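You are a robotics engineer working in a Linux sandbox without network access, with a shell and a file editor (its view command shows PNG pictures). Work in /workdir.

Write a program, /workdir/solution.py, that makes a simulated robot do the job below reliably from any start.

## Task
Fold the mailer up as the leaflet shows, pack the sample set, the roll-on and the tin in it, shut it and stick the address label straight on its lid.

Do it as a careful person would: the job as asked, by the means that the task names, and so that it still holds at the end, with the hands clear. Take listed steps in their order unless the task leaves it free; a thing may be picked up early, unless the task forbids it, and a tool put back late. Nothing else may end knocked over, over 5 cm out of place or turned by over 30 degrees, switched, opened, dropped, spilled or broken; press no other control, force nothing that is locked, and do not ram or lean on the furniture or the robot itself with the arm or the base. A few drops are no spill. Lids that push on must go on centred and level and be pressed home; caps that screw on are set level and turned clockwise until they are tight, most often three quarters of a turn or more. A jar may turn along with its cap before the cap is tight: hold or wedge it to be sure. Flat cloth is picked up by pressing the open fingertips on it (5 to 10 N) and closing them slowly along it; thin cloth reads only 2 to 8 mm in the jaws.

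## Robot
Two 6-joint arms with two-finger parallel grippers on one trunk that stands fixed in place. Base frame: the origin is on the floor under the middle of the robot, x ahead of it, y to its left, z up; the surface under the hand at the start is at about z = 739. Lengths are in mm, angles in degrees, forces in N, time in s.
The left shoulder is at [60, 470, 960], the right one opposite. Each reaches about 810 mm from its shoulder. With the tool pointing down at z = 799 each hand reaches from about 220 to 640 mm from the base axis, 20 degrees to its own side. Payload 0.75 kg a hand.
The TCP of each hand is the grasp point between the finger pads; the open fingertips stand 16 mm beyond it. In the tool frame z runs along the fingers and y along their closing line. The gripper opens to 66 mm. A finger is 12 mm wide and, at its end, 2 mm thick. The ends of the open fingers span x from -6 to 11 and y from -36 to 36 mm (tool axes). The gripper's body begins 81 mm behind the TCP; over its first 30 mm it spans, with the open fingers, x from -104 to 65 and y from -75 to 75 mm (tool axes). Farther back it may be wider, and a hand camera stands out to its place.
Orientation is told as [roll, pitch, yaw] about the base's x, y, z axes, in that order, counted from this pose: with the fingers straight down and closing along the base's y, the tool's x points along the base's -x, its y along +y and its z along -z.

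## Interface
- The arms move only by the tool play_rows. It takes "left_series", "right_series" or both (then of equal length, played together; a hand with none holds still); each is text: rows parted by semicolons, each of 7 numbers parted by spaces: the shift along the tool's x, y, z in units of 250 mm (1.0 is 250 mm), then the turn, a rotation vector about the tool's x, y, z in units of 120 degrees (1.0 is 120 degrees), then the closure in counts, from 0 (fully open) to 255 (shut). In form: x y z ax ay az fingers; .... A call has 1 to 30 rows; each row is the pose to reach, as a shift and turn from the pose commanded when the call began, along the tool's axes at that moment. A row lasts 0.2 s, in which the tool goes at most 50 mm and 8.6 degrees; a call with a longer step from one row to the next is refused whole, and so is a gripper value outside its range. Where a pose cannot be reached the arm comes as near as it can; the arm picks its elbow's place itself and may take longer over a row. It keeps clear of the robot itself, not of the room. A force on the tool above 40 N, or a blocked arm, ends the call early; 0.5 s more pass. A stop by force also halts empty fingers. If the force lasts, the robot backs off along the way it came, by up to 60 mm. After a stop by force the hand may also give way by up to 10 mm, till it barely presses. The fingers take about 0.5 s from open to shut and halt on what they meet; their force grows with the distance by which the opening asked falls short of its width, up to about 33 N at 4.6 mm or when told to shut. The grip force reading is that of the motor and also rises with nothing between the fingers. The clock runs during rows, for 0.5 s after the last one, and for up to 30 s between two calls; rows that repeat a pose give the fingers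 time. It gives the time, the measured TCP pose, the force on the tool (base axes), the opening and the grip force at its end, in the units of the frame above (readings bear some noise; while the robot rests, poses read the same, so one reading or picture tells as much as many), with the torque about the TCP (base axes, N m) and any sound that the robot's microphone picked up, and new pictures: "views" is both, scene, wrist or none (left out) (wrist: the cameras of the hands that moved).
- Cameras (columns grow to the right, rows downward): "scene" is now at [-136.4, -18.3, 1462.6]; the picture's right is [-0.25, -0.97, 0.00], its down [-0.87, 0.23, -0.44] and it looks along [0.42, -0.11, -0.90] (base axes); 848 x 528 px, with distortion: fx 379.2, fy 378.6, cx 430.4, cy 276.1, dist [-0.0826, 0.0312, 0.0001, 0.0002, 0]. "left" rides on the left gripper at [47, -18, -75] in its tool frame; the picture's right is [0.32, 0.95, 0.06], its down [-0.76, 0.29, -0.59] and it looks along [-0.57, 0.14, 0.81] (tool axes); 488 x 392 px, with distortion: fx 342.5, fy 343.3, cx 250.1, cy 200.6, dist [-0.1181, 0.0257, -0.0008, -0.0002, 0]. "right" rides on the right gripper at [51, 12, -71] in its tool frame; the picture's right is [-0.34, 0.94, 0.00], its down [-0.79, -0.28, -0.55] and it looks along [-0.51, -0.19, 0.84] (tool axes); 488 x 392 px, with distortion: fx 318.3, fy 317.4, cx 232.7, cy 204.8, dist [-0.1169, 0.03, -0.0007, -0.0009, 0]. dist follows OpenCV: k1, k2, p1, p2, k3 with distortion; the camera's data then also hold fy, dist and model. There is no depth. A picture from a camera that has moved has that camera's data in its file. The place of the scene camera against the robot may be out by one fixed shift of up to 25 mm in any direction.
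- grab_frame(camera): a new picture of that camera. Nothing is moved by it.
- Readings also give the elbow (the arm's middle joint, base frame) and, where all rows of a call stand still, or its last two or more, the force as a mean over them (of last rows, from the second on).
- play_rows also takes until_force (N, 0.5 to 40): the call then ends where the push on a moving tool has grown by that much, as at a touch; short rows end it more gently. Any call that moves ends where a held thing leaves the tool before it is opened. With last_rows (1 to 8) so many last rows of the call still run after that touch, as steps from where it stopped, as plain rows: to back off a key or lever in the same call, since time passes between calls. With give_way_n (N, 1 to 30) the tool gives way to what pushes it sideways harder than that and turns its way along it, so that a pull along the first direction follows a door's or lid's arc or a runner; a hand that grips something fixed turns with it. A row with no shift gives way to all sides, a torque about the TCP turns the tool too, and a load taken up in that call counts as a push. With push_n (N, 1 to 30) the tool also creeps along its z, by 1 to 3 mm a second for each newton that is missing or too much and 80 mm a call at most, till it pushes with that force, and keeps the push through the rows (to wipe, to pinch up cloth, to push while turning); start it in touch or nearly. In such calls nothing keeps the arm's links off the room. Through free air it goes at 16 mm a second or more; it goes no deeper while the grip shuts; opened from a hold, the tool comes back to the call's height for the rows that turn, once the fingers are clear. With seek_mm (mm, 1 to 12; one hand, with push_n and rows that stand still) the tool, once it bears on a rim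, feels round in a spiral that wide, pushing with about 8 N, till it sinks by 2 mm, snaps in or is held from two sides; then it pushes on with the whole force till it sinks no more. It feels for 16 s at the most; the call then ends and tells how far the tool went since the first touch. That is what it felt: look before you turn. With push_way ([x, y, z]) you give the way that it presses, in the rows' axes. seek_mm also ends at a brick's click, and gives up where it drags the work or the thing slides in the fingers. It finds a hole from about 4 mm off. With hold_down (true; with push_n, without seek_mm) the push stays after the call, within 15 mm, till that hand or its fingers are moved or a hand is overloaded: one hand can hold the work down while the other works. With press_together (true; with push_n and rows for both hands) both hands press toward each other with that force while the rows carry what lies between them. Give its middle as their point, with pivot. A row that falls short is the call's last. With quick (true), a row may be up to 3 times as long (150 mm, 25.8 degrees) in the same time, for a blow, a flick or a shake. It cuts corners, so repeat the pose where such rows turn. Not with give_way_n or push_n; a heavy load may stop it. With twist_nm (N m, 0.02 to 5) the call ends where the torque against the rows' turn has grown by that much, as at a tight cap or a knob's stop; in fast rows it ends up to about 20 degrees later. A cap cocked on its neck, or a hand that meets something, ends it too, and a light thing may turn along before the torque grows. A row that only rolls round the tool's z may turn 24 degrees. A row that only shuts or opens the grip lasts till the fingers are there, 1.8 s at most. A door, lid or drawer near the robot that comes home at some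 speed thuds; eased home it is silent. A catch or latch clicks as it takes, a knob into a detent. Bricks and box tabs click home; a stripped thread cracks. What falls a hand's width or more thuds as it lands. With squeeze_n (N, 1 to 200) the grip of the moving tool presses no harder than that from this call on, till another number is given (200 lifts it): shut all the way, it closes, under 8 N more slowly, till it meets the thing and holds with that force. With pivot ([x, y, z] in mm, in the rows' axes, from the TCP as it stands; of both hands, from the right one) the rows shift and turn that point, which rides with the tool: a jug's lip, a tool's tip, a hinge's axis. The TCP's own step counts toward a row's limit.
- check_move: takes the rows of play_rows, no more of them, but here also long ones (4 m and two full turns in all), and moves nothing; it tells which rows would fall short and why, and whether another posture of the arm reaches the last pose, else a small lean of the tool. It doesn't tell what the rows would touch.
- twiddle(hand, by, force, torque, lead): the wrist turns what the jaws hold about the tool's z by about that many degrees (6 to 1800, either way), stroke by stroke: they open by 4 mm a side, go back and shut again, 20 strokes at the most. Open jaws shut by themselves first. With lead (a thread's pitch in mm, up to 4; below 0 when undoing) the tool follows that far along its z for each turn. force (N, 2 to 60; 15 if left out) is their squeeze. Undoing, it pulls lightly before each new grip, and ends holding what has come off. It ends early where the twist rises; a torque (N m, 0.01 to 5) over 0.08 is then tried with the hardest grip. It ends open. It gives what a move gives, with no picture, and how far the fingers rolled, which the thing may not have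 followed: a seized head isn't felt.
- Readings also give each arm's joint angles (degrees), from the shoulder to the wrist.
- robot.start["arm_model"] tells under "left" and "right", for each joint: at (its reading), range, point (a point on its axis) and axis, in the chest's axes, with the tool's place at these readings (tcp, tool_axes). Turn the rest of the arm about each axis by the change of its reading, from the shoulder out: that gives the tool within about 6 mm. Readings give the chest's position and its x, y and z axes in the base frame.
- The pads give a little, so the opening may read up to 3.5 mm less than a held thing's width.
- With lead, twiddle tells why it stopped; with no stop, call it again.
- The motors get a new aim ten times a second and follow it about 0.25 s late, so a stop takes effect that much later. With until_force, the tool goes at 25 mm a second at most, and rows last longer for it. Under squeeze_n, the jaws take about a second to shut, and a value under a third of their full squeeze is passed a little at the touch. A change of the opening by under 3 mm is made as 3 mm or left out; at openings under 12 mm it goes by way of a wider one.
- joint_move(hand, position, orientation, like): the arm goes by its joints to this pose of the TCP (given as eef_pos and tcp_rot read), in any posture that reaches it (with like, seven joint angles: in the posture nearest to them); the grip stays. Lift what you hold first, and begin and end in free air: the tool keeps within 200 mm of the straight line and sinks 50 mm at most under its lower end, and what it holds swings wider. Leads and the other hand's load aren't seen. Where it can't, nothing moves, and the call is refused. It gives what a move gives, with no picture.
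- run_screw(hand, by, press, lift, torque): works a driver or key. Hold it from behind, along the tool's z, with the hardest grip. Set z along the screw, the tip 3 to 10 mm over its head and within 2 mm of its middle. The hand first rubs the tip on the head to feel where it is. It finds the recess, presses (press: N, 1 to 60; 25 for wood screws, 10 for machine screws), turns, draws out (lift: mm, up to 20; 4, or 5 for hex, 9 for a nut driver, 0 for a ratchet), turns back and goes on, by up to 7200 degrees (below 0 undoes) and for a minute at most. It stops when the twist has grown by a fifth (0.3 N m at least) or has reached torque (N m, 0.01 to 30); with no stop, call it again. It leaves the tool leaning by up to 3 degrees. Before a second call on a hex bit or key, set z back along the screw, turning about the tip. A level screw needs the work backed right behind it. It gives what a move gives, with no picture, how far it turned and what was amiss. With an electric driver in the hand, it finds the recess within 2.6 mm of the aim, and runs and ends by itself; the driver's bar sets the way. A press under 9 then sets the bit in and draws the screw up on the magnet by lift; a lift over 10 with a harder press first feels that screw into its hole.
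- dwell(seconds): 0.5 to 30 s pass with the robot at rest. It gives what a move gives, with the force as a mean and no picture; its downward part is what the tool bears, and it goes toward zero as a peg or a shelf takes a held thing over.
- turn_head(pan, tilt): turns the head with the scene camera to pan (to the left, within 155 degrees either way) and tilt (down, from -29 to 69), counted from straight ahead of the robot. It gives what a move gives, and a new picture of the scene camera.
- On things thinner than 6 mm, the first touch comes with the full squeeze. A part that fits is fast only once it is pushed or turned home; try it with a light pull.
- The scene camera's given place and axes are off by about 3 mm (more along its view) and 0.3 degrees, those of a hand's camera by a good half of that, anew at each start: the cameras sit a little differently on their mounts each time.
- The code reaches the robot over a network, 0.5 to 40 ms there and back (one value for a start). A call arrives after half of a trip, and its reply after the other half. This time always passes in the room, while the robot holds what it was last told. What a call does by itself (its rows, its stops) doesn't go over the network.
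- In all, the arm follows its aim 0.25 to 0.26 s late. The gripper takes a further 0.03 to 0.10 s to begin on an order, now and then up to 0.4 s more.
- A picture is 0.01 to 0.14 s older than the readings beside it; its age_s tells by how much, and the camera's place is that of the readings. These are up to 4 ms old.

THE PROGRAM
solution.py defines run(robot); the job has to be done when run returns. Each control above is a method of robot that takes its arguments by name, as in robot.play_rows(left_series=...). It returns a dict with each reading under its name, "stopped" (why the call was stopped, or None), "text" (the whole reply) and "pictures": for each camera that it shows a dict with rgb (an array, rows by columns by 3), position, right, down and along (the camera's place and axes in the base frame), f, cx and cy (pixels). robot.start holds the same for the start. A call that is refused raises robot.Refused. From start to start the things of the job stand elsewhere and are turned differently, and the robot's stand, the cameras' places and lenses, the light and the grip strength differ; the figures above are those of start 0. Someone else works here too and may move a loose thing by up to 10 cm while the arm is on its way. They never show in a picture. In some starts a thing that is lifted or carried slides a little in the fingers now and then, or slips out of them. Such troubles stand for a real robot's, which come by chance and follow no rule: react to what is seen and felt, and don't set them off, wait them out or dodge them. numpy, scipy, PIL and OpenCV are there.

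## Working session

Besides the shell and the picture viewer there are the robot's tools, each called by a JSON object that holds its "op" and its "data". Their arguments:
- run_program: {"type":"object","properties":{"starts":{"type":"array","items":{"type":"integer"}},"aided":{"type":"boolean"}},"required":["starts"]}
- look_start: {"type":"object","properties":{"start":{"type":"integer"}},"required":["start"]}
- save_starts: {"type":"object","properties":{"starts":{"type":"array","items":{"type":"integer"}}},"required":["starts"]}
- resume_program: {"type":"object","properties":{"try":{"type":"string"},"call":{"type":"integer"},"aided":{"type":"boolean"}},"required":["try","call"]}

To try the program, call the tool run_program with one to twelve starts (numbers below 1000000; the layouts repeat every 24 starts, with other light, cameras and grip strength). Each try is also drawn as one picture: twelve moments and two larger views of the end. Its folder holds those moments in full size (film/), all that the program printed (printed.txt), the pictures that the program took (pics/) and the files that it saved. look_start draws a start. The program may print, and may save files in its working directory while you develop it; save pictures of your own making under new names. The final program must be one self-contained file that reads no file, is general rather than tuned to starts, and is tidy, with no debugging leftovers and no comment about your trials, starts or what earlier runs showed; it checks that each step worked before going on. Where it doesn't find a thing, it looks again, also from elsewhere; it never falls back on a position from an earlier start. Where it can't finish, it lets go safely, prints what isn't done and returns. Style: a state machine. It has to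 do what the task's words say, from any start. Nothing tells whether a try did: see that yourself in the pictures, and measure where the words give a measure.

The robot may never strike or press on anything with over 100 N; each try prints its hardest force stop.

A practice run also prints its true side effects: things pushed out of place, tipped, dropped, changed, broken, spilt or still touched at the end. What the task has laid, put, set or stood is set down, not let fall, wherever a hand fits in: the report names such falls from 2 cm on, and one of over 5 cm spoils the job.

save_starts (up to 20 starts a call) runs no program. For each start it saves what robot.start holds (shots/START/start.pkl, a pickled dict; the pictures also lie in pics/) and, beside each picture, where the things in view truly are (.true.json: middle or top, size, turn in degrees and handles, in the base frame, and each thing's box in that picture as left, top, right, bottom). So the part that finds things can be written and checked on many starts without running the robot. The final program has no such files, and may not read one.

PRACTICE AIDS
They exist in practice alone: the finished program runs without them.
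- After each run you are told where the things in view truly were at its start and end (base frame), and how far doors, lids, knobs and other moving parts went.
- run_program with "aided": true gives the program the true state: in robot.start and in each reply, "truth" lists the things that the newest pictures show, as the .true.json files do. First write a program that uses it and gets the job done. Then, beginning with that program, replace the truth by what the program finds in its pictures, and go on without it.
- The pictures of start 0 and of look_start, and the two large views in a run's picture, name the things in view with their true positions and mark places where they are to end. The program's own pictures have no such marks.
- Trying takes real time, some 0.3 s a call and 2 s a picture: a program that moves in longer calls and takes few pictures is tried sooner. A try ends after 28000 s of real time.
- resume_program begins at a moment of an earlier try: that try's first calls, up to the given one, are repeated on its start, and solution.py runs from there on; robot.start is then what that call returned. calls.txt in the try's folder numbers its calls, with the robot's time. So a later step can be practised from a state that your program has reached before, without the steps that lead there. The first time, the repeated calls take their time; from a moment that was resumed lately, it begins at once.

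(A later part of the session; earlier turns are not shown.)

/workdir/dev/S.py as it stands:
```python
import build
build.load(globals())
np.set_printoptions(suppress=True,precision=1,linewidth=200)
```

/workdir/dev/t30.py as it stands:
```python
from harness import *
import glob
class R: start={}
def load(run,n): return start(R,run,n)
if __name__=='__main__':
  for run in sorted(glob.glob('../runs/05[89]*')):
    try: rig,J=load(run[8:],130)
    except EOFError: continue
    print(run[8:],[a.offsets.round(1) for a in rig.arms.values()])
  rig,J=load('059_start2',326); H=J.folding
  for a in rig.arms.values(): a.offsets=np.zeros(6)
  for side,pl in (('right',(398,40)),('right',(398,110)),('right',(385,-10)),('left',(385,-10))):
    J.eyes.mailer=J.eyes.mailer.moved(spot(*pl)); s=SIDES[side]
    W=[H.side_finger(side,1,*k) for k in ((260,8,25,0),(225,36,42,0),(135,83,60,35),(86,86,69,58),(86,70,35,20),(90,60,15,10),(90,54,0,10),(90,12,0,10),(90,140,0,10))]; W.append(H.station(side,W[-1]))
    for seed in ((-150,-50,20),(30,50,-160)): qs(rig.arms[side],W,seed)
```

```bash
cd /workdir/dev; sed -n 1,230p src/60_hands.py; cat exp_drag.py; cat exp.py
```

```text
# ---------------------------------------------------------------- handwork on the mailer

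CREASE_STIFFNESS = 0.024
SETTING_TIME = 8
FULL_SQUEEZE = 200
RIDING_LEAN = 69
HOLDING_FORCE = {Hold.BACK_WALL: 11, Hold.FRONT_WALL: 18}


def spring_force(name, fold, rest, radius):
    """About how hard a panel pushes back, at this distance from its crease."""
    return CREASE_STIFFNESS * PANELS[name].width * np.clip(fold - rest, 0, 8 + 0.4 * fold) / radius


def set_after(fold):
    """About where a crease comes to rest after it has been held at this fold."""
    return 0.68 * (fold - 19)


def on_face(mailer, name, point, axes, gap=0.0):
    """The shut fingertips against the outer face of a panel, at a point of the blank. The axes are in the mailer's frame."""
    frame, axes = mailer.frame(name), mailer.place[:3, :3] @ axes
    bulge = np.abs(frame[:3, 2] @ axes) @ (6, 2, 0)
    return fingertip_at(apply(frame, (*point, -bulge - gap)), axes)


def astride(way, frame, gap):
    """Keeps the leading fingertip of this way where it is, and opens the jaws till the other is behind a panel."""
    axes, tip = way.pose[:3, :3], apply(way.pose, (0, 0, FINGERTIP))
    slope = axes[:, 1] @ frame[:3, 2]
    opening = np.clip((apply(inverse(frame), tip)[2] + gap) / abs(slope), 0, FULL_OPENING)
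    return fingertip_at(tip, axes, opening, np.sign(slope)).pushing(way.push)


def pinching(mailer, name, point, spin, opening=0.0, skew=0.0):
    """The fingers on both faces of a panel, pointing at its crease, with their ends on a point of the blank."""
    axes = turn("z", skew) @ attitude(spin, 90, heading(PANELS[name].outward))
    return fingertip_at((*point, CARD / 2), axes, opening).carried(mailer.frame(name))


class Hands:
    """Comings, goings and holds of the hands. Ways are drawn up in the mailer's frame."""

    def __init__(self, rig, eyes):
        self.rig = rig
        self.arms = rig.arms
        self.eyes = eyes

    @property
    def mailer(self):
        return self.eyes.mailer

    def tip(self, point, axes, opening=0.0, finger=0):
        return fingertip_at(point, axes, opening, finger).carried(self.mailer.place)

    def clearance(self, way, *but):
        """How far (mm) the hand stays from the things round it."""
        gaps = []
        for name, (frame, low, high) in self.eyes.obstacles().items():
            points = apply(inverse(frame) @ way.pose, hand_points(way.opening))
            gaps.append(99 if name in but else np.linalg.norm(points - np.clip(points, low, high), axis=1).min())
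        return min(gaps)

    def reaching(self, side, point, spin):
        """Tool axes for a fingertip at this point of the table: leant toward the shoulder as far as the reach asks."""
        back = self.arms[side].shoulder - point[:2]
        return attitude(spin, np.interp(np.linalg.norm(back), (540, 690), (0, 50)), heading(back))

    def station(self, side, way):
        """The same attitude at the hand's waiting place, where it has room to turn."""
        return Way(pose((350, np.clip(self.mailer.place[1, 3], -60, 60) + SIDES[side] * 280, 230), way.pose[:3, :3]), way.opening)

    def round_lid(self, side, way):
        """Out to the side from a way, from where the station can be reached without meeting the upright lid."""
        s, (_, y, z) = SIDES[side], way.pose[:3, 3]
        return way.shifted((0, s * max(0, 270 - s * (y - np.clip(self.mailer.place[1, 3], -60, 60))), max(0, 130 - z)))

    def prepare(self, side, *ways):
        if self.arms[side].hold:
            self.release(side)
        self.rig.swing(side, [self.station(side, ways[0]), *ways])

    def approach(self, side, plan, *loose):
        """Takes the hand to the first way of a plan (lists of ways), looks from there and draws the plan up afresh."""
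        ways = sum(plan(), [])
        self.prepare(side, *ways)
        self.rig.move(side, ways[0])
        self.eyes.observe(side, *loose)
        check(gap(plan()[0][0].pose, ways[0].pose)[0] < 50, "the mailer is no longer as it was")
        return plan()

    def leave(self, side, *ways, looking_at=None):
        """Follows these ways, looks how the folds that are named (with the angles hoped for) stand, and goes to the station."""
        arm, station = self.arms[side], self.station(side, ways[-1])
        self.rig.move(side, *ways)
        if looking_at:
            self.eyes.expect(looking_at)
            self.eyes.observe(side, *looking_at)
        if arm.room(arm.q, [arm.aim, station]) > 0:
            self.rig.move(side, station)
        else:
            self.rig.swing(side, [station])

    def release(self, side):
        """Unloads a hand, opens it unless it only presses, and takes it away."""
        arm = self.arms[side]
        hold, arm.hold = arm.hold, None
        way = Way(arm.pose, arm.aim.opening)
        if gap(way.pose, self.station(side, way).pose)[0] < 30:
            return
        free = way if hold == Hold.PRESS else way.opened(max(way.opening, arm.opening + 16))
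        self.rig.move(side, way, free, squeeze_n=FULL_SQUEEZE)
        clear = np.clip(200 - way.pose[2, 3], 0, 110)
        away = free.raised(clear) if way.pose[2, 2] < -0.85 else free.withdrawn(0.8 * clear)
        self.leave(side, away, self.round_lid(side, away))

    def hold_down(self, side, point, axes, force, opening=0.0):
        def plan():
            return [[self.tip(point, axes, opening).raised(height) for height in (110, 0)]]

        self.touch_down({side: self.approach(side, plan)[0][-1]}, force)
        self.arms[side].hold = Hold.PRESS

    def hold_wall_top(self, side):
        s = SIDES[side]
        if not self.arms[side].hold:
            self.hold_down(side, (-30, s * 89.5, 78), attitude(-s * 90, 35, s * 90), 16, 30)

    def touch_down(self, ways, force, height=110):
        """Sets the fingertips down and presses from where they have come to rest."""
        self.rig.move_both({side: [*map(way.raised, (height, 12, 4, 1.5)), way.raised(1.5).pushing((0, 0, -5))] for side, way in ways.items()})
        self.rig.move_both({side: [Way(self.arms[side].pose, way.opening).pushing((0, 0, -force))] for side, way in ways.items()})

    def drag(self, sides, start, goal):
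        """Slides what these hands press on or grip from one place on the table to another."""
        paths = {}
        for side in sides:
            ways = [self.arms[side].aim.carried(blend(start, goal, t) @ inverse(start)) for t in np.linspace(0, 1, 7)]
            paths[side] = [b.pushing((0, 0, -6) + 2.5 * unit(b.pose[:3, 3] - a.pose[:3, 3])) for a, b in zip(ways, ways[1:])]
        self.rig.move_both(paths, speed=50)


class Folding(Hands):
    """The motions that fold the mailer."""

    def slide_blank(self, goal):
        """Slides the blank over the table with a fingertip of each hand."""
        holds = {}
        for side, s in SIDES.items():
            on_wall, on_ear = apply(self.mailer.place, [(30, s * 150, CARD), (100, s * 125, CARD)])
            point = on_wall if on_wall[0] > 290 else on_ear
            holds[side] = fingertip_at(point, self.reaching(side, point, heading(self.mailer.place[:3, 0])))
            self.prepare(side, holds[side], holds[side].carried(goal @ inverse(self.mailer.place)))
        self.touch_down(holds, 6)
        self.drag(SIDES, self.mailer.place, goal)
        self.eyes.mailer = self.mailer.moved(goal)
        self.rig.move_both({side: [arm.aim.raised(5), arm.aim.raised(100), self.station(side, arm.aim)] for side, arm in self.arms.items()})
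        self.eyes.observe()

    def slide_held(self, side, goal):
        """Slides the mailer with the hand that holds it."""
        self.drag([side], self.mailer.place, goal)
        self.bear_down(side)
        self.eyes.mailer = self.mailer.moved(goal)
        self.eyes.observe()

    def flap_finger(self, name, along, spin, rake=0.0):
        """Gives the ways of the outer open finger at a flap's free edge: by fold, distance beyond the edge and lean."""
        panel = PANELS[name]
        finger = int(np.sign(attitude(spin)[:, 1] @ panel.outward))

        def way(fold, beyond, lean=12, opening=FULL_OPENING):
            point = apply(panel.swing(fold), (*panel.point(along, panel.length + beyond), 0))
            return self.tip(point, attitude(spin, lean, heading(panel.outward)) @ turn("y", -rake), opening, finger)

        return way

    def crank_back_ear(self, far=50):
        """Lifts the flat left back ear off the table by friction on its free edge, so that it keeps a slight fold."""
        name = "left back ear"
        finger, arm = self.flap_finger(name, 76, 0), self.arms["left"]

        def inward(fold):
            return unit(finger(fold, 0).pose[:3, 3] - finger(fold, 1).pose[:3, 3])

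        self.approach("left", lambda: [[finger(0, 8).raised(110), finger(0, 8)]])
        self.rig.move("left", *map(finger(0, 8).raised, (60, 10, 3)), finger(0, 8).raised(1).pushing((0, 0, -4)))
        table = 1 + arm.lag[2]
        against = finger(0, -4).raised(table)
        self.rig.move("left", finger(0, 8).raised(table), against, against, against.pushing(3 * inward(0)), speed=15)
        shift = arm.pose[:3, 3] - finger(0, 0).pose[:3, 3]
        self.rig.move("left", *(finger(fold, 0).shifted(shift).pushing(10 * inward(fold)) for fold in (0, 0, *steps(0, far, 9))), speed=100)
        self.rig.move("left", finger(far, 12), finger(25, 14), speed=100)
        self.leave("left", arm.aim.raised(80), looking_at={name: 18})

    def lift_back_wall(self, far=80):
        """Slips a finger under the cranked left back ear, pinches the ear and lifts the back wall by it."""
        wall, ear = "back wall", "left back ear"
        finger = self.flap_finger(ear, 102, 0, 8)

        def grip(fold, bend, lifting):
            mailer = self.mailer.folded({wall: fold, ear: bend})
            force = lifting * spring_force(wall, fold, 0, 90) * mailer.frame(wall)[:3, 2]
            return pinching(mailer, ear, (106, 122), 0, 0, -22).pushing(force)

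        def plan():
            rest = self.mailer.folds[wall] * (self.mailer.folds[wall] > 4)
            swing = self.mailer.place @ PANELS[wall].swing(rest) @ inverse(self.mailer.place)
            under = [finger(fold, beyond, 40).carried(swing) for fold, beyond in ((8, 14), (5, 6), (5, -7), (17, -14), (32, -22), (48, -28))]
            return ([under[0].raised(90), *under], [grip(fold, 51 - (fold - rest) / 3, True) for fold in steps(rest, far, 6)],
                    [grip(fold, 28, False) for fold in steps(far - 6, far - 38, 10)])

        under, lift, lower = self.approach("left", plan)
        self.rig.move("left", *under[:2])
        self.rig.move("left", *under[1:], lift[0].opened(8), lift[0], speed=50)
        self.rig.move("left", *lift, speed=80)
        self.rig.wait(SETTING_TIME)
        self.rig.move("left", *lower, lower[-1].opened(20), speed=80)
        self.leave("left", lower[-1].opened(20).withdrawn(70), looking_at={wall: set_after(far), ear: 27})

    def lift_front_wall(self, far=58):
        """Rocks the blank by its back wall, so that a finger gets under the front wall, and bends that wall up."""
        name, axes = "front wall", attitude(90, 18, 90)
        finger = self.flap_finger(name, 25, 90, 20)

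        def rocking(degrees):
            point = apply(PANELS["back wall"].swing(self.mailer.folds["back wall"] - degrees), (118, 50, CARD + 2))
            return self.tip(point, axes, FULL_OPENING, -1)

        def under(fold, force):
import S; S.TRIES=4; TEyes.cheat=False
rig,J=start(robot)
J.until='LAY_OUT'; J.run(); C=J.carrying; e=J.eyes; arm=rig.arms['left']; rig.quiet=True
name=min(e.goods,key=lambda n:np.linalg.norm(e.goods[n].place[:2,3]-(470,200)))
home=e.goods[name].place[:3,3].copy()
def where():
    rig.call('grab_frame',camera='scene'); rig.call('grab_frame',camera='left'); t=rig.truth[name]; return spot(*apply(rig.W,t['centre'])[:2],t['yaw'])
P=where()
for lean,spin,op in [(l,s,0) for l in (30,50,62) for s in (0,-90,180)]+[(50,-23,0),(50,157,0),(50,135,0),(50,90,0),(15,0,0),(15,-90,0),(50,0,20)]:
    try:
        d=unit(home-P[:3,3]) if np.linalg.norm(home-P[:3,3])>15 else vec(-.5,.86,0)
        goal=pose(30*d)@P; way=fingertip_at(P[:3,3]+(0,0,18),attitude(95+spin,lean,95),op)
        C.come_over(way.raised(110),way,way.shifted(30*d)); C.touch_down({'left':way},6); z=apply(arm.pose,(0,0,16))[2]
        C.drag(['left'],P,goal); F=arm.force; C.leave('left',arm.aim.raised(5),arm.aim.raised(60),C.round_lid('left',arm.aim.raised(60))); e.clear_view('left')
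        Q=where(); print('\nDRAG',name,lean,spin,op,'moved %.0f z %.0f F %s'%((Q-P)[:3,3]@d,z,iv(F)),end=''); P=Q
    except Trouble as t: print('\nDRAG',name,lean,spin,op,str(t)[:60],end=''); C.release('left')
import S; S.TRIES=4; TEyes.cheat=False
rig,J=start(robot); pk=J.carrying.pack; done=[]
x=rig.truth['sample set']['centre'][0]
def pack(name):
    if not done and (abs(x-604)<2 or abs(rig.truth['address label']['centre'][0]-491)<2):
        done.append(1); e=J.eyes
        for side in SIDES:
          for spin,lean,toward,X,Y in LOOKOUTS:
            rig.swing(side,[aloft(side,attitude(SIDES[side]*spin,lean,SIDES[side]*toward),X,Y)]); P=e.picture(side)
            print('\nLOOK',side,spin,*('%s%s %.2f'%(n[0],showp(f.shape.place),f.support) for n,g in (e.goods if side=='left' else {'label':LABEL}).items() for f in [find_solid(g,P,GOODS_AREA if side=='left' else LABEL_AREA)] if f.support>.5),end='')
          e.clear_view(side)
    pk(name)
J.carrying.pack=pack
J.run(); print('\nEND',J.state)
```

```bash
cd /workdir; ls runs | tail -12; ls runs/075_start19 runs/075_start19/film; grep -n "PACK" runs/075_start19/out.txt | head; cat dev/show; cat dev/harness.py | head -120
```

```text
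073_start17
073_start19
073_start22
073_start74
074_start15
074_start17
075_start13
075_start14
075_start18
075_start19
075_start2
075_start9
runs/075_start19:
built.py
calls.txt
exp.py
film
film.png
k_004_scene.pkl
k_007_left.pkl
k_011_left.pkl
k_015_left.pkl
k_020_left.pkl
k_025_left.pkl
k_028_left.pkl
k_034_right.pkl
k_037_right.pkl
k_040_right.pkl
k_043_right.pkl
k_046_right.pkl
k_049_right.pkl
k_052_right.pkl
k_055_right.pkl
k_060_right.pkl
k_063_right.pkl
k_068_right.pkl
k_071_scene.pkl
k_072_scene.pkl
k_073_scene.pkl
k_074_scene.pkl
k_076_scene.pkl
k_077_scene.pkl
k_078_scene.pkl
k_079_scene.pkl
k_083_left.pkl
k_098_left.pkl
k_101_scene.pkl
k_102_scene.pkl
k_106_left.pkl
k_121_left.pkl
k_124_scene.pkl
k_125_scene.pkl
k_132_scene.pkl
k_139_scene.pkl
k_146_scene.pkl
k_147_scene.pkl
k_148_scene.pkl
k_152_right.pkl
k_153_scene.pkl
k_159_left.pkl
k_160_scene.pkl
k_167_left.pkl
k_168_scene.pkl
k_176_right.pkl
k_177_scene.pkl
k_183_left.pkl
k_184_scene.pkl
k_192_left.pkl
k_193_scene.pkl
k_204_scene.pkl
k_211_scene.pkl
k_215_right.pkl
k_216_scene.pkl
k_220_left.pkl
k_221_scene.pkl
k_230_right.pkl
k_231_scene.pkl
k_239_left.pkl
k_240_scene.pkl
k_246_right.pkl
k_247_scene.pkl
k_253_right.pkl
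k_254_scene.pkl
k_259_right.pkl
k_260_scene.pkl
k_269_left.pkl
k_270_scene.pkl
k_278_scene.pkl
k_279_scene.pkl
k_282_scene.pkl
k_286_right.pkl
k_287_scene.pkl
k_293_right.pkl
k_294_scene.pkl
k_299_right.pkl
k_300_scene.pkl
k_306_right.pkl
k_307_scene.pkl
k_310_scene.pkl
k_311_scene.pkl
k_315_right.pkl
k_316_scene.pkl
k_325_right.pkl
k_326_scene.pkl
k_334_scene.pkl
k_347_right.pkl
k_348_scene.pkl
k_353_right.pkl
k_354_scene.pkl
k_363_left.pkl
k_364_scene.pkl
k_370_left.pkl
k_371_scene.pkl
k_376_left.pkl
k_377_scene.pkl
k_383_left.pkl
k_384_scene.pkl
k_389_left.pkl
k_390_scene.pkl
k_399_left.pkl
k_400_scene.pkl
k_406_scene.pkl
k_419_left.pkl
k_420_scene.pkl
k_422_scene.pkl
k_426_scene.pkl
k_427_scene.pkl
k_430_left.pkl
k_433_left.pkl
k_436_left.pkl
k_439_left.pkl
k_442_left.pkl
k_445_left.pkl
k_449_right.pkl
k_452_right.pkl
k_455_right.pkl
k_458_right.pkl
k_461_right.pkl
k_464_right.pkl
k_469_left.pkl
k_487_left.pkl
k_488_scene.pkl
k_490_left.pkl
k_493_scene.pkl
k_494_scene.pkl
k_498_left.pkl
k_516_left.pkl
k_517_scene.pkl
k_519_left.pkl
k_522_scene.pkl
k_523_scene.pkl
k_534_left.pkl
k_537_scene.pkl
k_539_scene.pkl
k_541_left.pkl
k_543_scene.pkl
k_545_left.pkl
k_552_scene.pkl
k_553_scene.pkl
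k_564_left.pkl
k_567_scene.pkl
k_569_scene.pkl
k_571_left.pkl
k_573_scene.pkl
k_575_left.pkl
k_579_scene.pkl
k_580_scene.pkl
k_591_left.pkl
k_594_scene.pkl
k_596_scene.pkl
k_598_left.pkl
k_600_scene.pkl
k_602_left.pkl
k_606_scene.pkl
k_607_scene.pkl
k_618_left.pkl
k_621_scene.pkl
k_623_scene.pkl
k_625_left.pkl
k_627_scene.pkl
k_629_left.pkl
obs.pkl
out.txt
pics
printed.txt
solution.py
states.pkl

runs/075_start19/film:
00_0s.png
01_157s.png
02_321s.png
03_470s.png
04_595s.png
05_719s.png
06_853s.png
07_900s.png
08_937s.png
09_977s.png
10_1017s.png
11_1027s.png
321:## 421 713s PACK 
379:## 492 809s PACK 
407:## 521 853s PACK 
424:# seek sample set (609 62 y44) ERR -1,0,-1PACK: the sample set does not lie where it was
432:## 551 900s PACK 
449:# seek sample set (606 64 y44) ERR -2,0,-1PACK: the sample set does not lie where it was
454:## 578 942s PACK 
471:# seek sample set (605 65 y44) ERR -1,0,0PACK: the sample set does not lie where it was
476:## 605 985s PACK 
493:# seek sample set (605 65 y44) ERR -1,0,0PACK: the sample set does not lie where it was
#!/bin/bash
awk -v a=$2 -v b=$3 '{n=($1=="#"||$1=="##")?$2:$1; if(n+0>0)m=n+0; if(m>=a&&m<=b)print}' /workdir/runs/$1/out.txt | cut -c1-${4:-190}
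# tracing and truth stand-ins (development only)
from S import *
import sys, pickle, time
def short(n): return ''.join(w[0] for w in n.split()) if ' ' in n else n
def showp(P): return '(%.0f %.0f y%.0f'%(*P[:2,3],round(heading(P[:3,0]))+0.)+(' t%.0f)'%np.degrees(np.arccos(P[2,2])) if P[2,2]<.9996 else ')')
def show(M): return showp(M.place)+' '+' '.join('%s:%.0f'%(short(n),a) for n,a in M.folds.items() if abs(a)>1.5)
def iv(v): return ','.join('%.0f'%x for x in np.round(v)+0.)
def caller(skip=('30_motion','harness')):
    f=sys._getframe(1)
    while f.f_back and (any(s in f.f_code.co_filename for s in skip) or f.f_code.co_name in('each','<lambda>','<listcomp>','<dictcomp>','approach','leave','prepare')): f=f.f_back
    return '%s:%d'%(f.f_code.co_name,f.f_lineno)
class TRig(Rig):
    def __init__(s,robot):
        s.n=0; s.truth={}; s.tz=None; s.last={}; s.quiet=False; s.local=type(robot).__name__=='Fake'; s.W=np.eye(4); super().__init__(robot); s.note(robot.start)
    def note(s,r):
        for t in r.get('truth',[]): s.truth[t['name']]=dict(t,n=s.n)
        if s.tz is None and 'mailer' in s.truth: s.tz=s.truth['mailer']['centre'][2]-1.5
    def real(s):
        if s.local: return s.robot.mailer()
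        m=s.truth['mailer']; M=Mailer(s.W@pose(vec(*m['centre'])-(0,0,s.tz+1.5),turn('z',m['yaw']+90)@turn('x',m['tilt'])))
        for n,t in s.truth.items():
            if 'now' in t and n[7:] in PANELS: M.folds[n[7:]]=t['now']
        return M
    keep=None; was={}
    def call(s,c,**a):
        if not s.local:
            with open('states.pkl','ab') as g: pickle.dump(dict(n=s.n,arms=s.arms,truth=s.truth,tz=s.tz,W=s.W,clicks=s.clicks,keep=s.keep() if s.keep else None),g)
        try: r=super().call(c,**a)
        except Refusal as e: print('\n   REFUSED',caller(),str(e)[:200],end=''); raise
        s.n+=1; s.note(r); s.t=r.get("time_s",getattr(s,"t",0))
        if s.quiet and not r.get('stopped') or c=='grab_frame' or c=='dwell' and a['seconds']<1 and not r.get('heard'): return r
        o='  %d %.0fs %s'%(s.n,r.get('time_s',0),caller()); M=s.real() if s.local or 'mailer' in s.truth else None
        if M is not None:
            now={'place':showp(M.place),**{short(n):'%s:%.0f'%(short(n),round(v)+0.) for n,v in M.folds.items()}}
            for n in (*GOODS,'address label'):
                if n in s.truth: t=s.truth[n]; now[n]='%s(%s y%.0f t%.0f)'%(n[:4],iv(apply(s.W,t['centre'])-(0,0,s.tz)),t['yaw'],t['tilt'])
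            o+=' '+' '.join(v for k,v in now.items() if s.last.get(k,k+':0')!=v); s.last=now
        if s.local: o+=' | '+' '.join('%s=%.0f'%kv for kv in s.robot.touch.items() if kv[1]>.05 and not abs(kv[1]-s.was.get(kv[0],0))<.35*kv[1]); s.was=dict(s.robot.touch); o=o+' '+r['text']; s.robot.touch={}
        else:
            ex={k:r[k] for k in r if not k.startswith(('left_','right_','chest','head','time','text','truth','pictures','stops','stopped')) and 'allow a turn' not in k}
            if ex: o+=' '+str(ex)
        if r.get('stopped'): o+=' (left tool)' if 'left the tool' in r['stopped'] else ' STOPPED '+r['stopped'][:90]
        if c=='joint_move': o+=' q '+iv(s.arms[a['hand']].q)
        print('\n'+o,end=''); return r
    split=0; after=None
    def move_both(s,paths,*a,**k):
        n=max(map(len,paths.values()))
        if s.split and n>s.split+1:
            for i in range(0,n,s.split):
                s.move_both({h:p[i:i+s.split] or p[-1:] for h,p in paths.items()},*a,**k)
                if s.after: s.after(list(paths)[0])
            return
        try: super().move_both(paths,*a,**k)
        finally:
            if not s.quiet:
                for h in paths: arm=s.arms[h]; print(' [%s lag %s F %s o%.0f]'%(h[0].upper(),iv(arm.lag),iv(arm.force),arm.opening),end='')
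def flatten(M): return M.moved(spot(*M.place[:2,3],heading(M.place[:3,0])))
class TEyes(Eyes):
    cheat=True
    def picture(s,camera):
        P=super().picture(camera); r=s.rig; d=dict(r.reply['pictures'][camera]); d['rgb']=cv2.imencode('.png',d['rgb'])[1]; P.id='k_%03d_%s.pkl'%(r.n,camera)
        pickle.dump(dict(pic=d,T=P.T,cam=camera,truth=dict(r.truth),W=r.W,tz=r.tz,by=caller(('30_motion','harness','50_eyes')),mailer=(s.mailer.place,s.mailer.folds),arms={h:dict(pose=a.pose,q=a.q,opening=a.opening,points=apply(a.footing,a.joints.forward(a.q+a.offsets)[1])) for h,a in r.arms.items()}),open(P.id,'wb'))
        s.ids=getattr(s,'ids',[])+[P.id]; return P
    def calibrate_arms(s):
        s.rig.quiet=True
        try: super().calibrate_arms()
        finally: s.rig.quiet=False
    def sight_blank(s,side):
        r=super().sight_blank(side); print('\n# sights',side,len(r),end=''); s.gauge=True; return r
    def observe(s,side=None,*loose):
        r=s.rig; prior=s.mailer; s.ids=[]; n0=r.n
        if getattr(s,'gauge',0) and 'mailer' in r.truth: r.W=np.eye(4); r.W=pose((*(prior.place-r.real().place)[:2,3],0)); s.gauge=False; print('\n# gauge',iv(r.W[:2,3]),end='')
        t=time.process_time()
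        try: M=super().observe(side,*loose)
        finally:
            T=r.real() if 'mailer' in r.truth else None; fresh=[n for n in PANELS if r.truth.get('mailer '+n,{}).get('n',-1)>n0]; by=caller(('30_motion','harness','50_eyes'))
            with open('obs.pkl','ab') as g: pickle.dump(dict(n=r.n,by=by,ids=s.ids,prior=(prior.place,prior.folds),loose=loose,true=T and (T.place,T.folds),fresh=fresh),g)
        o='\n# %d %s'%(r.n,by)
        if T:
            d=inverse(T.place)@M.place; o+=' '+showp(T.place)+' '+' '.join('%s:%.0f'%(short(n),T.folds[n]) for n in PANELS if n in loose or n in fresh and abs(T.folds[n]-prior.folds[n])>4)
            o+=' ERR '+iv([*d[:2,3],heading(d[:3,0])])+' '+' '.join('%s%+.0f'%(short(n),M.folds[n]-T.folds[n]) for n in fresh if abs(M.folds[n]-T.folds[n])>5)
            if s.cheat: s.mailer=flatten(T).folded({n:prior.folds[n] for n in PANELS if n not in fresh})
        else: o+=' '+showp(M.place)+' '+' '.join('%s:%.0f'%(short(n),M.folds[n]) for n in PANELS if n in loose or abs(M.folds[n]-prior.folds[n])>4)
        print(o,end=''); return s.mailer
    def tell(s,f,solid,what):
        r=s.rig; n=next((n for n,g in GOODS.items() if (g.rim,g.foot,g.round)==(solid.rim,solid.foot,solid.round)),'address label'); o='\n# %s %s '%(what,n)
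        if f: o+=showp(f.place)
        if f and n in r.truth: t=r.truth[n]; o+=' ERR '+iv([*(f.place[:2,3]-apply(r.W,t['centre'])[:2]),0 if f.round else wrap(heading(f.place[:3,0])-t['yaw']-90*(n not in GOODS),180)])
        print(o,end=''); return f
    def search_near(s,solid,picture,reach): return s.tell(super().search_near(solid,picture,reach),solid,picture.id[2:-4])
    def seek(s,name,solid,*a): return s.tell(super().seek(name,solid,*a),solid,'seek')
class LocalEyes(Eyes):
    def picture(s,c): return type('P',(),dict(T=np.eye(4)))
    def observe(s,*a): s.mailer=flatten(s.rig.real()); return s.mailer
    def seek(s,name,solid,*a):
        b=s.rig.robot.d.body(name); return replace(solid,place=spot(*b.xpos[:2]*1000,heading(b.xmat.reshape(3,3)[:,0])))
    def search_near(s,solid,*a): return s.seek(next(n for n,g in GOODS.items() if g.rim==solid.rim),solid)
class TJob(Job):
    until=None
    def step(s):
        if s.state.name==s.until: s.state=State.DONE; return
        s.rig.keep=lambda:dict(eyes={k:v for k,v in s.eyes.__dict__.items() if k!='rig'},state=s.state.name,job={k:v for k,v in s.__dict__.items() if k not in('rig','eyes','state','failures','visits','until') and not isinstance(v,Hands)})
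        print('\n## %d %.0fs %s '%(s.rig.n,getattr(s.rig,"t",0),s.state.name),end=''); super().step()
    def let_go(s,*a): print('#! recover',end=''); super().let_go(*a)
def start(robot,run=None,n=None):
    if run is None: rig=TRig(robot); return rig,TJob(rig,TEyes(rig))
    with open(f'/workdir/runs/{run}/states.pkl','rb') as g:
        while True:
            d=pickle.load(g)
            if d['n']==n: break
    rig=TRig.__new__(TRig); k=d.pop('keep'); rig.__dict__.update(d,robot=robot,reply=robot.start,last={},quiet=False,local=False); rig.note(robot.start)
    e=TEyes(rig); e.__dict__.update(k['eyes']); J=TJob(rig,e); J.__dict__.update(k['job']); J.state=State[k['state']]; return rig,J
def local(k=0,items=None,**kw):
    import sim,viz
    st,tr,tz=viz.shot(k); L=spot(*tr['address label']['centre'][:2],tr['address label']['yaw']+90); FD=L@spot(43,0)
    its=[(n,(items or {}).get(n[:1],(*tr[n]['centre'][:2],tr[n]['yaw'])),tr[n]['size']) for n in GOODS]
    f=sim.Fake(**{'place':(*tr['mailer']['centre'][:2],tr['mailer']['yaw']+90),'feeder':(*FD[:2,3],heading(FD[:3,0])),'items':its,**kw}); rig=TRig(f)
    for a in rig.arms.values(): a.aim=Way(a.pose,66)
    e=LocalEyes(rig); e.observe(); e.label=replace(LABEL,place=L); e.table_edge,e.leaflet=pickle.load(open('lines.pkl','rb'))[k]
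    e.goods={n:e.seek(n,replace(g,size=vec(*tr[n]['size'][:2]))) for n,g in GOODS.items()}
```

{"op": "look_start", "data": {"start": 19}}

```text
time_s: 0.0
left_eef_pos: [342.3, 85.0, 997.0]
left_tcp_rot: [1.1, 0.8, -0.2]
left_force: [-0.6, 0.1, -0.9]
left_wrist_torque: [0.01, 0.0, 0.01]
left_opening: 66.0
left_gripper_force: 0.0
left_joint angles: [53.8, 25.4, 0.0, 66.3, 0.0, 89.7, 53.5]
left_elbow: [168.1, 322.9, 1206.0]
right_eef_pos: [367.2, -255.1, 976.3]
right_tcp_rot: [-0.7, 0.9, 0.1]
right_force: [-0.1, -0.2, 0.6]
right_wrist_torque: [0.01, 0.02, 0.01]
right_opening: 66.0
right_gripper_force: 0.2
right_joint angles: [35.0, 5.7, 0.0, 99.1, 0.0, 76.5, 34.9]
right_elbow: [133.2, -419.0, 1252.9]
chest position: [0.0, -0.0, 959.9]
chest axes: [[1.0, 0.0, 0.0], [0.0, 1.0, 0.0], [0.0, 0.0, 1.0]]
head pan, tilt: [-9.1, 60.3]
pictures: runs/076_start19/pics/000_scene.png, runs/076_start19/pics/000_right.png, runs/076_start19/pics/000_left.png
```

View /workdir/runs/076_start19/pics/000_scene.png

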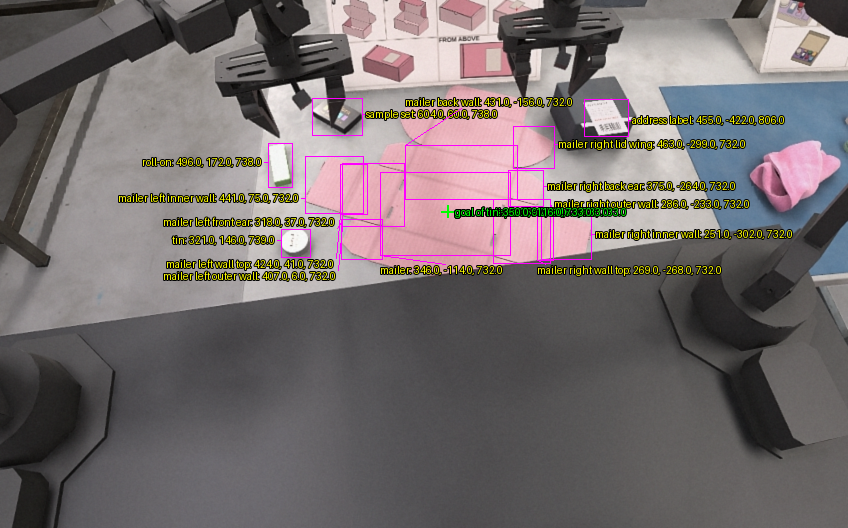

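```bash
cd /workdir/dev; ./show 075_start19 72 148 170; echo; ./show 075_start19 521 578 190
```

```text
  75 106s clear_view:40 (354 -113 y-27) samp(612,61,8 y-135 t0) roll(504,173,8 y-173 t0) tin(329,147,8 y-8 t0) addr(463,-421,76 y-88 t0) q 7,-15,123,-2,71,8
# seek address label (462 -420 y2) ERR -1,0,0
## 77 106s LAY_OUT 
# 78 lay_out:90 (354 -113 y-27)  ERR 0,0,0 
# 079_scene sample set (611 61 y45) ERR 0,0,0
# 079_scene roll-on (503 173 y8) ERR 0,0,1
# 079_scene tin (329 147 y0) ERR 0,0,0
  80 110s come_over:118  q 33,17,89,15,93,34
  81 112s come_over:119  [L lag -4,-3,-1 F -11,6,0 o66]
# 083_left roll-on (500 173 y8) ERR -3,-1,1
  84 114s pick_up:181  [L lag -3,0,-1 F 11,-6,-3 o45]
  85 115s pick_up:182  [L lag -3,-1,-3 F -5,2,3 o45]
  86 116s pick_up:184  [L lag -1,1,-2 F -7,4,3 o36]
  87 117s pick_up:185 roll(504,174,8 y-173 t0)
  88 118s carry:195 roll(506,174,40 y-172 t1) [L lag 1,1,1 F 1,0,-4 o28]
  89 119s carry:195 roll(473,165,38 y-173 t1) [L lag -1,-3,0 F 8,-5,-4 o28]
  90 121s carry:195 roll(473,169,40 y-131 t0) [L lag 0,-1,1 F 8,-5,-4 o28]
  91 123s carry:195 roll(473,170,42 y-90 t1) [L lag 1,0,2 F 6,-4,-3 o28]
  92 124s carry:195 roll(532,169,38 y-90 t1) [L lag 0,3,-1 F -8,4,1 o28]
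  93 125s carry:195 roll(534,166,18 y-90 t0) [L lag 2,0,1 F -2,1,2 o28]
  94 126s carry:195 roll(533,167,8 y-90 t0) [L lag 1,1,0 F -5,3,4 o28]
  95 127s carry:205 roll(535,166,8 y-90 t0) [L lag 2,0,0 F 1,0,1 o33]
  96 128s park:216 roll(533,166,8 y-90 t0) [L lag 3,1,3 F 8,-4,-2 o66]
# 098_left roll-on (531 167 y90) ERR -2,1,0
  99 130s park:218  [L lag 1,2,2 F 7,-3,-2 o66]
  100 132s park:218  [L lag 1,0,1 F 5,-2,0 o66]
## 100 132s LAY_OUT 
# 101 lay_out:90 (354 -113 y-27)  ERR 0,0,0 
# 102_scene sample set (611 61 y45) ERR 0,0,0
# 102_scene roll-on (532 167 y90) ERR -1,0,0
# 102_scene tin (329 147 y0) ERR 0,0,0
  103 135s come_over:118  q 33,-7,124,25,39,132
  104 136s come_over:119  [L lag -1,-1,0 F -2,3,2 o66]
# 106_left tin (327 145 y0) ERR -2,-2,0
  107 138s pick_up:181  [L lag -1,0,0 F -3,4,1 o66]
  108 140s pick_up:182  [L lag 0,0,0 F -2,3,2 o66]
  109 141s pick_up:184 tin(327,146,8 y-8 t0) [L lag -2,0,-1 F -3,3,2 o46]
  110 143s pick_up:185 tin(329,144,10 y-8 t1)
  111 144s carry:195 tin(329,145,38 y-8 t0) [L lag 0,0,-1 F 2,-2,-5 o45]
  112 145s carry:195 tin(463,156,38 y-8 t0) [L lag 1,2,-1 F -5,2,1 o45]
  113 146s carry:195 tin(463,153,40 y-4 t1) [L lag 1,-2,0 F 6,-3,-3 o45]
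  114 147s carry:195 tin(463,154,40 y1 t1) [L lag 0,-1,0 F 6,-4,-3 o45]
  115 149s carry:195 tin(597,166,40 y2 t0) [L lag 1,3,-1 F -8,4,2 o45]
  116 150s carry:195 tin(600,163,22 y2 t1) [L lag 4,0,3 F -2,1,2 o45]
  117 150s carry:195 tin(598,163,10 y2 t1) [L lag 2,0,1 F -5,3,3 o45]
  118 152s carry:205 tin(597,164,8 y2 t0) [L lag 1,-1,1 F -2,1,1 o50]
  119 153s park:216  [L lag 2,1,2 F 7,-4,-2 o66]
# 121_left tin (595 164 y130) ERR -2,0,0
  122 155s park:218  [L lag 2,1,3 F 8,-3,-2 o66]
  123 157s park:218  [L lag 0,-1,2 F 4,-2,0 o66]
## 123 157s LAY_OUT 
# 124 lay_out:90 (354 -113 y-27)  ERR 0,0,0 
# 125_scene sample set (612 61 y45) ERR 0,0,0
# 125_scene roll-on (532 167 y90) ERR 0,0,0
# 125_scene tin (597 164 y130) ERR 1,0,0
  126 160s slide_blank:153  q 37,-5,118,7,49,4
  127 162s slide_blank:153  q 25,-6,117,-2,69,53
  128 165s touch_down:131 (355 -114 y-27) [L lag 0,-1,2 F 3,-3,8 o0] [R lag -1,-2,-2 F 1,0,6 o0]
  129 166s touch_down:132  [L lag 0,0,0 F 3,-4,6 o0] [R lag 0,0,0 F 1,2,16 o0]
  130 169s drag:140 (331 -119 y-10) [L lag -1,1,1 F 5,-4,0 o0] [R lag 0,0,0 F -6,-2,10 o0]
  131 172s slide_blank:157  [L lag -1,1,1 F 3,-4,0 o0] [R lag 0,1,2 F 0,0,-4 o0]
# 132 slide_blank:158 (331 -119 y-10)  ERR 0,0,0 
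  133 173s slide_blank:153  q 40,5,104,2,70,26
  134 174s slide_blank:153  q 25,-6,116,-2,69,36
  135 177s touch_down:131  [L lag -2,1,0 F -1,2,9 o0] [R lag -1,-2,-2 F 0,0,8 o0]
  136 178s touch_down:132  [L lag 0,0,0 F 6,-6,6 o0] [R lag 0,0,0 F -2,0,14 o0]
  137 180s drag:140 (320 -118 y-5) [L lag 0,1,0 F 6,-6,0 o0] [R lag 1,2,0 F -2,-3,10 o0]
  138 183s slide_blank:157  [L lag 1,0,1 F 4,-4,0 o0] [R lag -1,0,1 F 0,2,-4 o0]
# 139 slide_blank:158 (320 -118 y-5)  ERR 0,0,0 
  140 184s slide_blank:153  q 40,7,100,1,75,31
  141 185s slide_blank:153  q 25,-6,116,-2,69,31
  142 188s touch_down:131  [L lag -3,0,-1 F -1,2,8 o0] [R lag -1,-3,-2 F 3,1,9 o0]
  143 189s touch_down:132  [L lag 0,0,0 F -2,3,10 o0] [R lag 0,0,0 F 0,2,11 o0]
  144 190s drag:140 (310 -121 y-2) [L lag -4,0,0 F 6,-6,0 o0] [R lag -1,-1,0 F 6,4,8 o0]
  145 193s slide_blank:157  [L lag 0,1,1 F 5,-4,0 o0] [R lag -1,1,1 F 0,1,-3 o0]
# 146 slide_blank:158 (310 -121 y-2)  ERR -1,-1,0 
## 146 193s LAY_OUT 
# 147 lay_out:90 (310 -121 y-2)  ERR -1,-1,0 
# 148_scene sample set (611 61 y45) ERR 0,0,0
# 148_scene roll-on (533 167 y90) ERR 0,0,0
# 148_scene tin (597 164 y130) ERR 1,0,0
## 148 193s START_BACK_WALL 

  521 853s look_inside:251  [L lag 1,-1,0 F 2,-4,0 o66]
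## 521 853s PACK 
# 522 put_in_place:198 (383 -18 y0) lwt:93 liw:86 ERR 0,-1,0 lwt-7 liw+8
# 523_scene sample set 
  524 862s come_over:118  q 19,-13,138,66,36,-8
  525 866s come_over:119  [L lag -3,-5,1 F -9,4,1 o0]
  526 868s touch_down:131  [L lag -1,2,-3 F 3,-2,5 o0]
  527 869s touch_down:132  [L lag 0,0,0 F 4,-2,8 o0]
  528 873s drag:140 samp(610,62,8 y-135 t0) [L lag -6,6,-11 F 5,-3,-4 o0]
  529 875s draw_nearer:166  [L lag 2,2,1 F 4,-2,-3 o0]
  530 877s draw_nearer:166  [L lag 0,-1,1 F 3,-2,-1 o0]
  531 879s come_over:118  q 20,10,102,31,86,52
  532 881s come_over:119  [L lag -2,-3,0 F -12,5,0 o66]
# 534_left sample set 
  535 884s look_closely:126  [L lag 2,5,3 F 13,-3,-2 o66]
  536 886s look_closely:126  [L lag 1,-1,-1 F 6,-2,-1 o66]
  538 888s pictures:109  q 6,-12,121,1,74,2
  542 892s pictures:109  q 27,2,110,29,82,14
# seek sample set (609 62 y44) ERR -1,0,-1PACK: the sample set does not lie where it was
#! recover
  546 894s release:112  [L lag 0,1,0 F 5,-2,0 o66]
  547 895s release:115  [L lag 1,2,0 F 4,-3,0 o66]
  548 896s release:115  [L lag 1,3,-1 F -5,2,-1 o66]
  549 897s release:112  [R lag 1,0,0 F -4,0,-2 o34]
  550 898s release:115  [R lag 1,0,0 F -2,0,0 o34]
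  551 900s release:115  [R lag 1,0,0 F -4,-2,-1 o34]
## 551 900s PACK 
# 552 put_in_place:198 (383 -18 y0) lwt:93 liw:86 rwt:94 riw:86 ERR 0,-1,0 lwt-7 liw+8 rwt-8 riw+8
# 553_scene sample set 
  554 908s come_over:118  q 19,-13,138,66,37,-7
  555 912s come_over:119  [L lag -5,-4,0 F -9,5,2 o0]
  556 914s touch_down:131  [L lag -2,1,-2 F 3,-2,6 o0]
  557 915s touch_down:132  [L lag 0,0,0 F 6,-4,7 o0]
  558 919s drag:140 samp(608,64,8 y-135 t0) [L lag -6,5,-10 F 5,-4,-4 o0]
  559 921s draw_nearer:166  [L lag 1,2,2 F 4,-2,-3 o0]
  560 922s draw_nearer:166  [L lag 0,-1,1 F 5,-1,-1 o0]
  561 924s come_over:118  q 19,10,102,31,86,52
  562 927s come_over:119  [L lag -1,-2,-1 F -12,5,1 o66]
# 564_left sample set 
  565 930s look_closely:126  [L lag 3,2,0 F 12,-3,-2 o66]
  566 932s look_closely:126  [L lag 1,-1,1 F 6,-1,0 o66]
  568 934s pictures:109  q 6,-12,121,1,74,2
  572 937s pictures:109  q 27,2,110,29,82,14
# seek sample set (606 64 y44) ERR -2,0,-1PACK: the sample set does not lie where it was
#! recover
  576 940s release:112  [L lag 0,1,0 F 4,-2,-1 o66]
  577 941s release:115  [L lag -1,1,0 F 4,-3,0 o66]
  578 942s release:115  [L lag 0,1,1 F -5,2,-1 o66]
## 578 942s PACK 
```

View /workdir/runs/075_start19/film/08_937s.png

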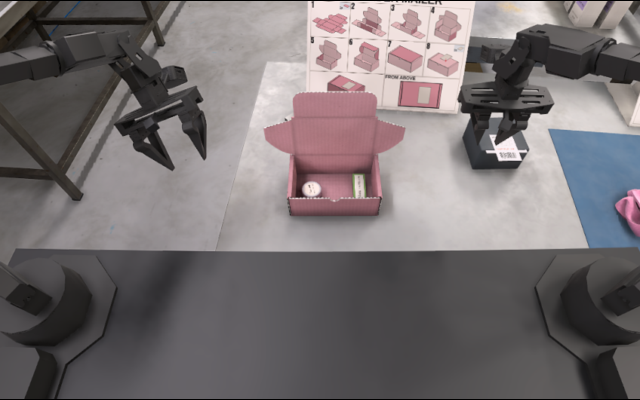

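```bash
cd /workdir; paste <(grep DRAG runs/074_start15/out.txt | cut -c1-60) <(grep DRAG runs/074_start17/out.txt| cut -c1-60); grep -n "GOODS\b.*=\|GOODS_AREA =\|^LABEL\b" -A3 dev/src/40_finding.py | head -30; cat dev/t53.py | head -40; cat dev/loader.py
```

```text
DRAG sample set 30 0 0 moved 30 z 17 F 5,-3,3	DRAG roll-on 30 0 0 moved 31 z 17 F 5,-3,0
DRAG sample set 30 -90 0 moved 29 z 16 F -6,5,9	DRAG roll-on 30 -90 0 moved 31 z 16 F -5,5,9
DRAG sample set 30 180 0 moved 29 z 21 F 4,-3,2	DRAG roll-on 30 180 0 moved 32 z 20 F 5,-2,2
DRAG sample set 50 0 0 moved -1 z 18 F -4,1,5	DRAG roll-on 50 0 0 moved 4 z 18 F -5,2,7
DRAG sample set 50 -90 0 moved 30 z 16 F -7,3,10	DRAG roll-on 50 -90 0 moved 30 z 17 F -5,4,10
DRAG sample set 50 180 0 moved 0 z 23 F 3,-1,-4	DRAG roll-on 50 180 0 moved 0 z 23 F 4,-1,-5
DRAG sample set 62 0 0 moved 0 z 18 F 2,-2,-2	DRAG roll-on 62 0 0 moved 0 z 18 F 3,0,-4
DRAG sample set 62 -90 0 moved 30 z 17 F 5,-4,1	DRAG roll-on 62 -90 0 moved 31 z 16 F 5,-2,2
DRAG sample set 62 180 0 moved -1 z 24 F -5,2,8	DRAG roll-on 62 180 0 moved -0 z 23 F -7,3,10
DRAG sample set 50 -23 0 moved -1 z 18 F -4,2,6	DRAG roll-on 50 -23 0 moved 4 z 18 F -5,3,8
DRAG sample set 50 157 0 moved -1 z 22 F -3,2,5	DRAG roll-on 50 157 0 moved 1 z 22 F -5,2,7
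DRAG sample set 50 135 0 moved 3 z 21 F -2,1,7	DRAG roll-on 50 135 0 moved 4 z 21 F -5,4,8
DRAG sample set 50 90 0 moved 31 z 16 F -6,3,9	DRAG roll-on 50 90 0 moved 30 z 16 F -5,3,9
DRAG sample set 15 0 0 moved 33 z 16 F 4,-3,1	DRAG roll-on 15 0 0 moved 32 z 17 F 5,-3,2
DRAG sample set 15 -90 0 moved 30 z 16 F -6,4,9	DRAG roll-on 15 -90 0 moved 31 z 16 F -6,5,9
DRAG sample set 50 0 20 moved 0 z 18 F 3,0,-1	DRAG roll-on 50 0 20 moved 0 z 18 F 4,-1,-4
70:GOODS = {
71-    "sample set": Solid(vec(85, 52), 16, Cue.SHADE, Cue.DARK),
72-    "roll-on": Solid(vec(91, 30), 16, Cue.PALE, Cue.GREEN),
73-    "tin": Solid(vec(49, 49), 16, Cue.BRIGHT, round=True),
--
75:LABEL = Solid(vec(80, 56), 75.5, Cue.PAPER)
76-LABEL_GRIP = 29
77-
78-
from t30 import *
import re
run='075_start19'
for n in [int(m) for m in re.findall(r'(?m)^  (\d+) \d+s drag',open('../runs/%s/out.txt'%run,errors='ignore').read())][-4:]:
    rig,J=load(run,n-1); a=rig.arms['left']; R=a.pose[:3,:3]; z=R[:,2]
    print(n,'lean %.0f toward %.0f'%(np.degrees(np.arccos(-z[2])),heading(-z)),'up',R[2].round(2),'tip',apply(a.pose,(0,0,16)).round(),iv(a.q),a.offsets.round(1),'lowest body',apply(a.pose,HAND_BODY)[:,2].min().round())
import sys, traceback, shutil
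sys.path.insert(0,'/workdir/dev')
def run(robot):
    env={'robot':robot}
    out=open('out.txt','w',buffering=1); old=sys.stdout; sys.stdout=out
    src=open('/workdir/dev/exp.py').read(); open('exp.py','w').write(src)
    import build; open('built.py','w').write(build.text())
    try: exec(compile('from harness import *\n'+src,'exp','exec'),env)
    except Exception: traceback.print_exc(file=out)
    try: env["rig"].call("grab_frame",camera="scene")
    except Exception: pass
    sys.stdout=old; out.close()
```

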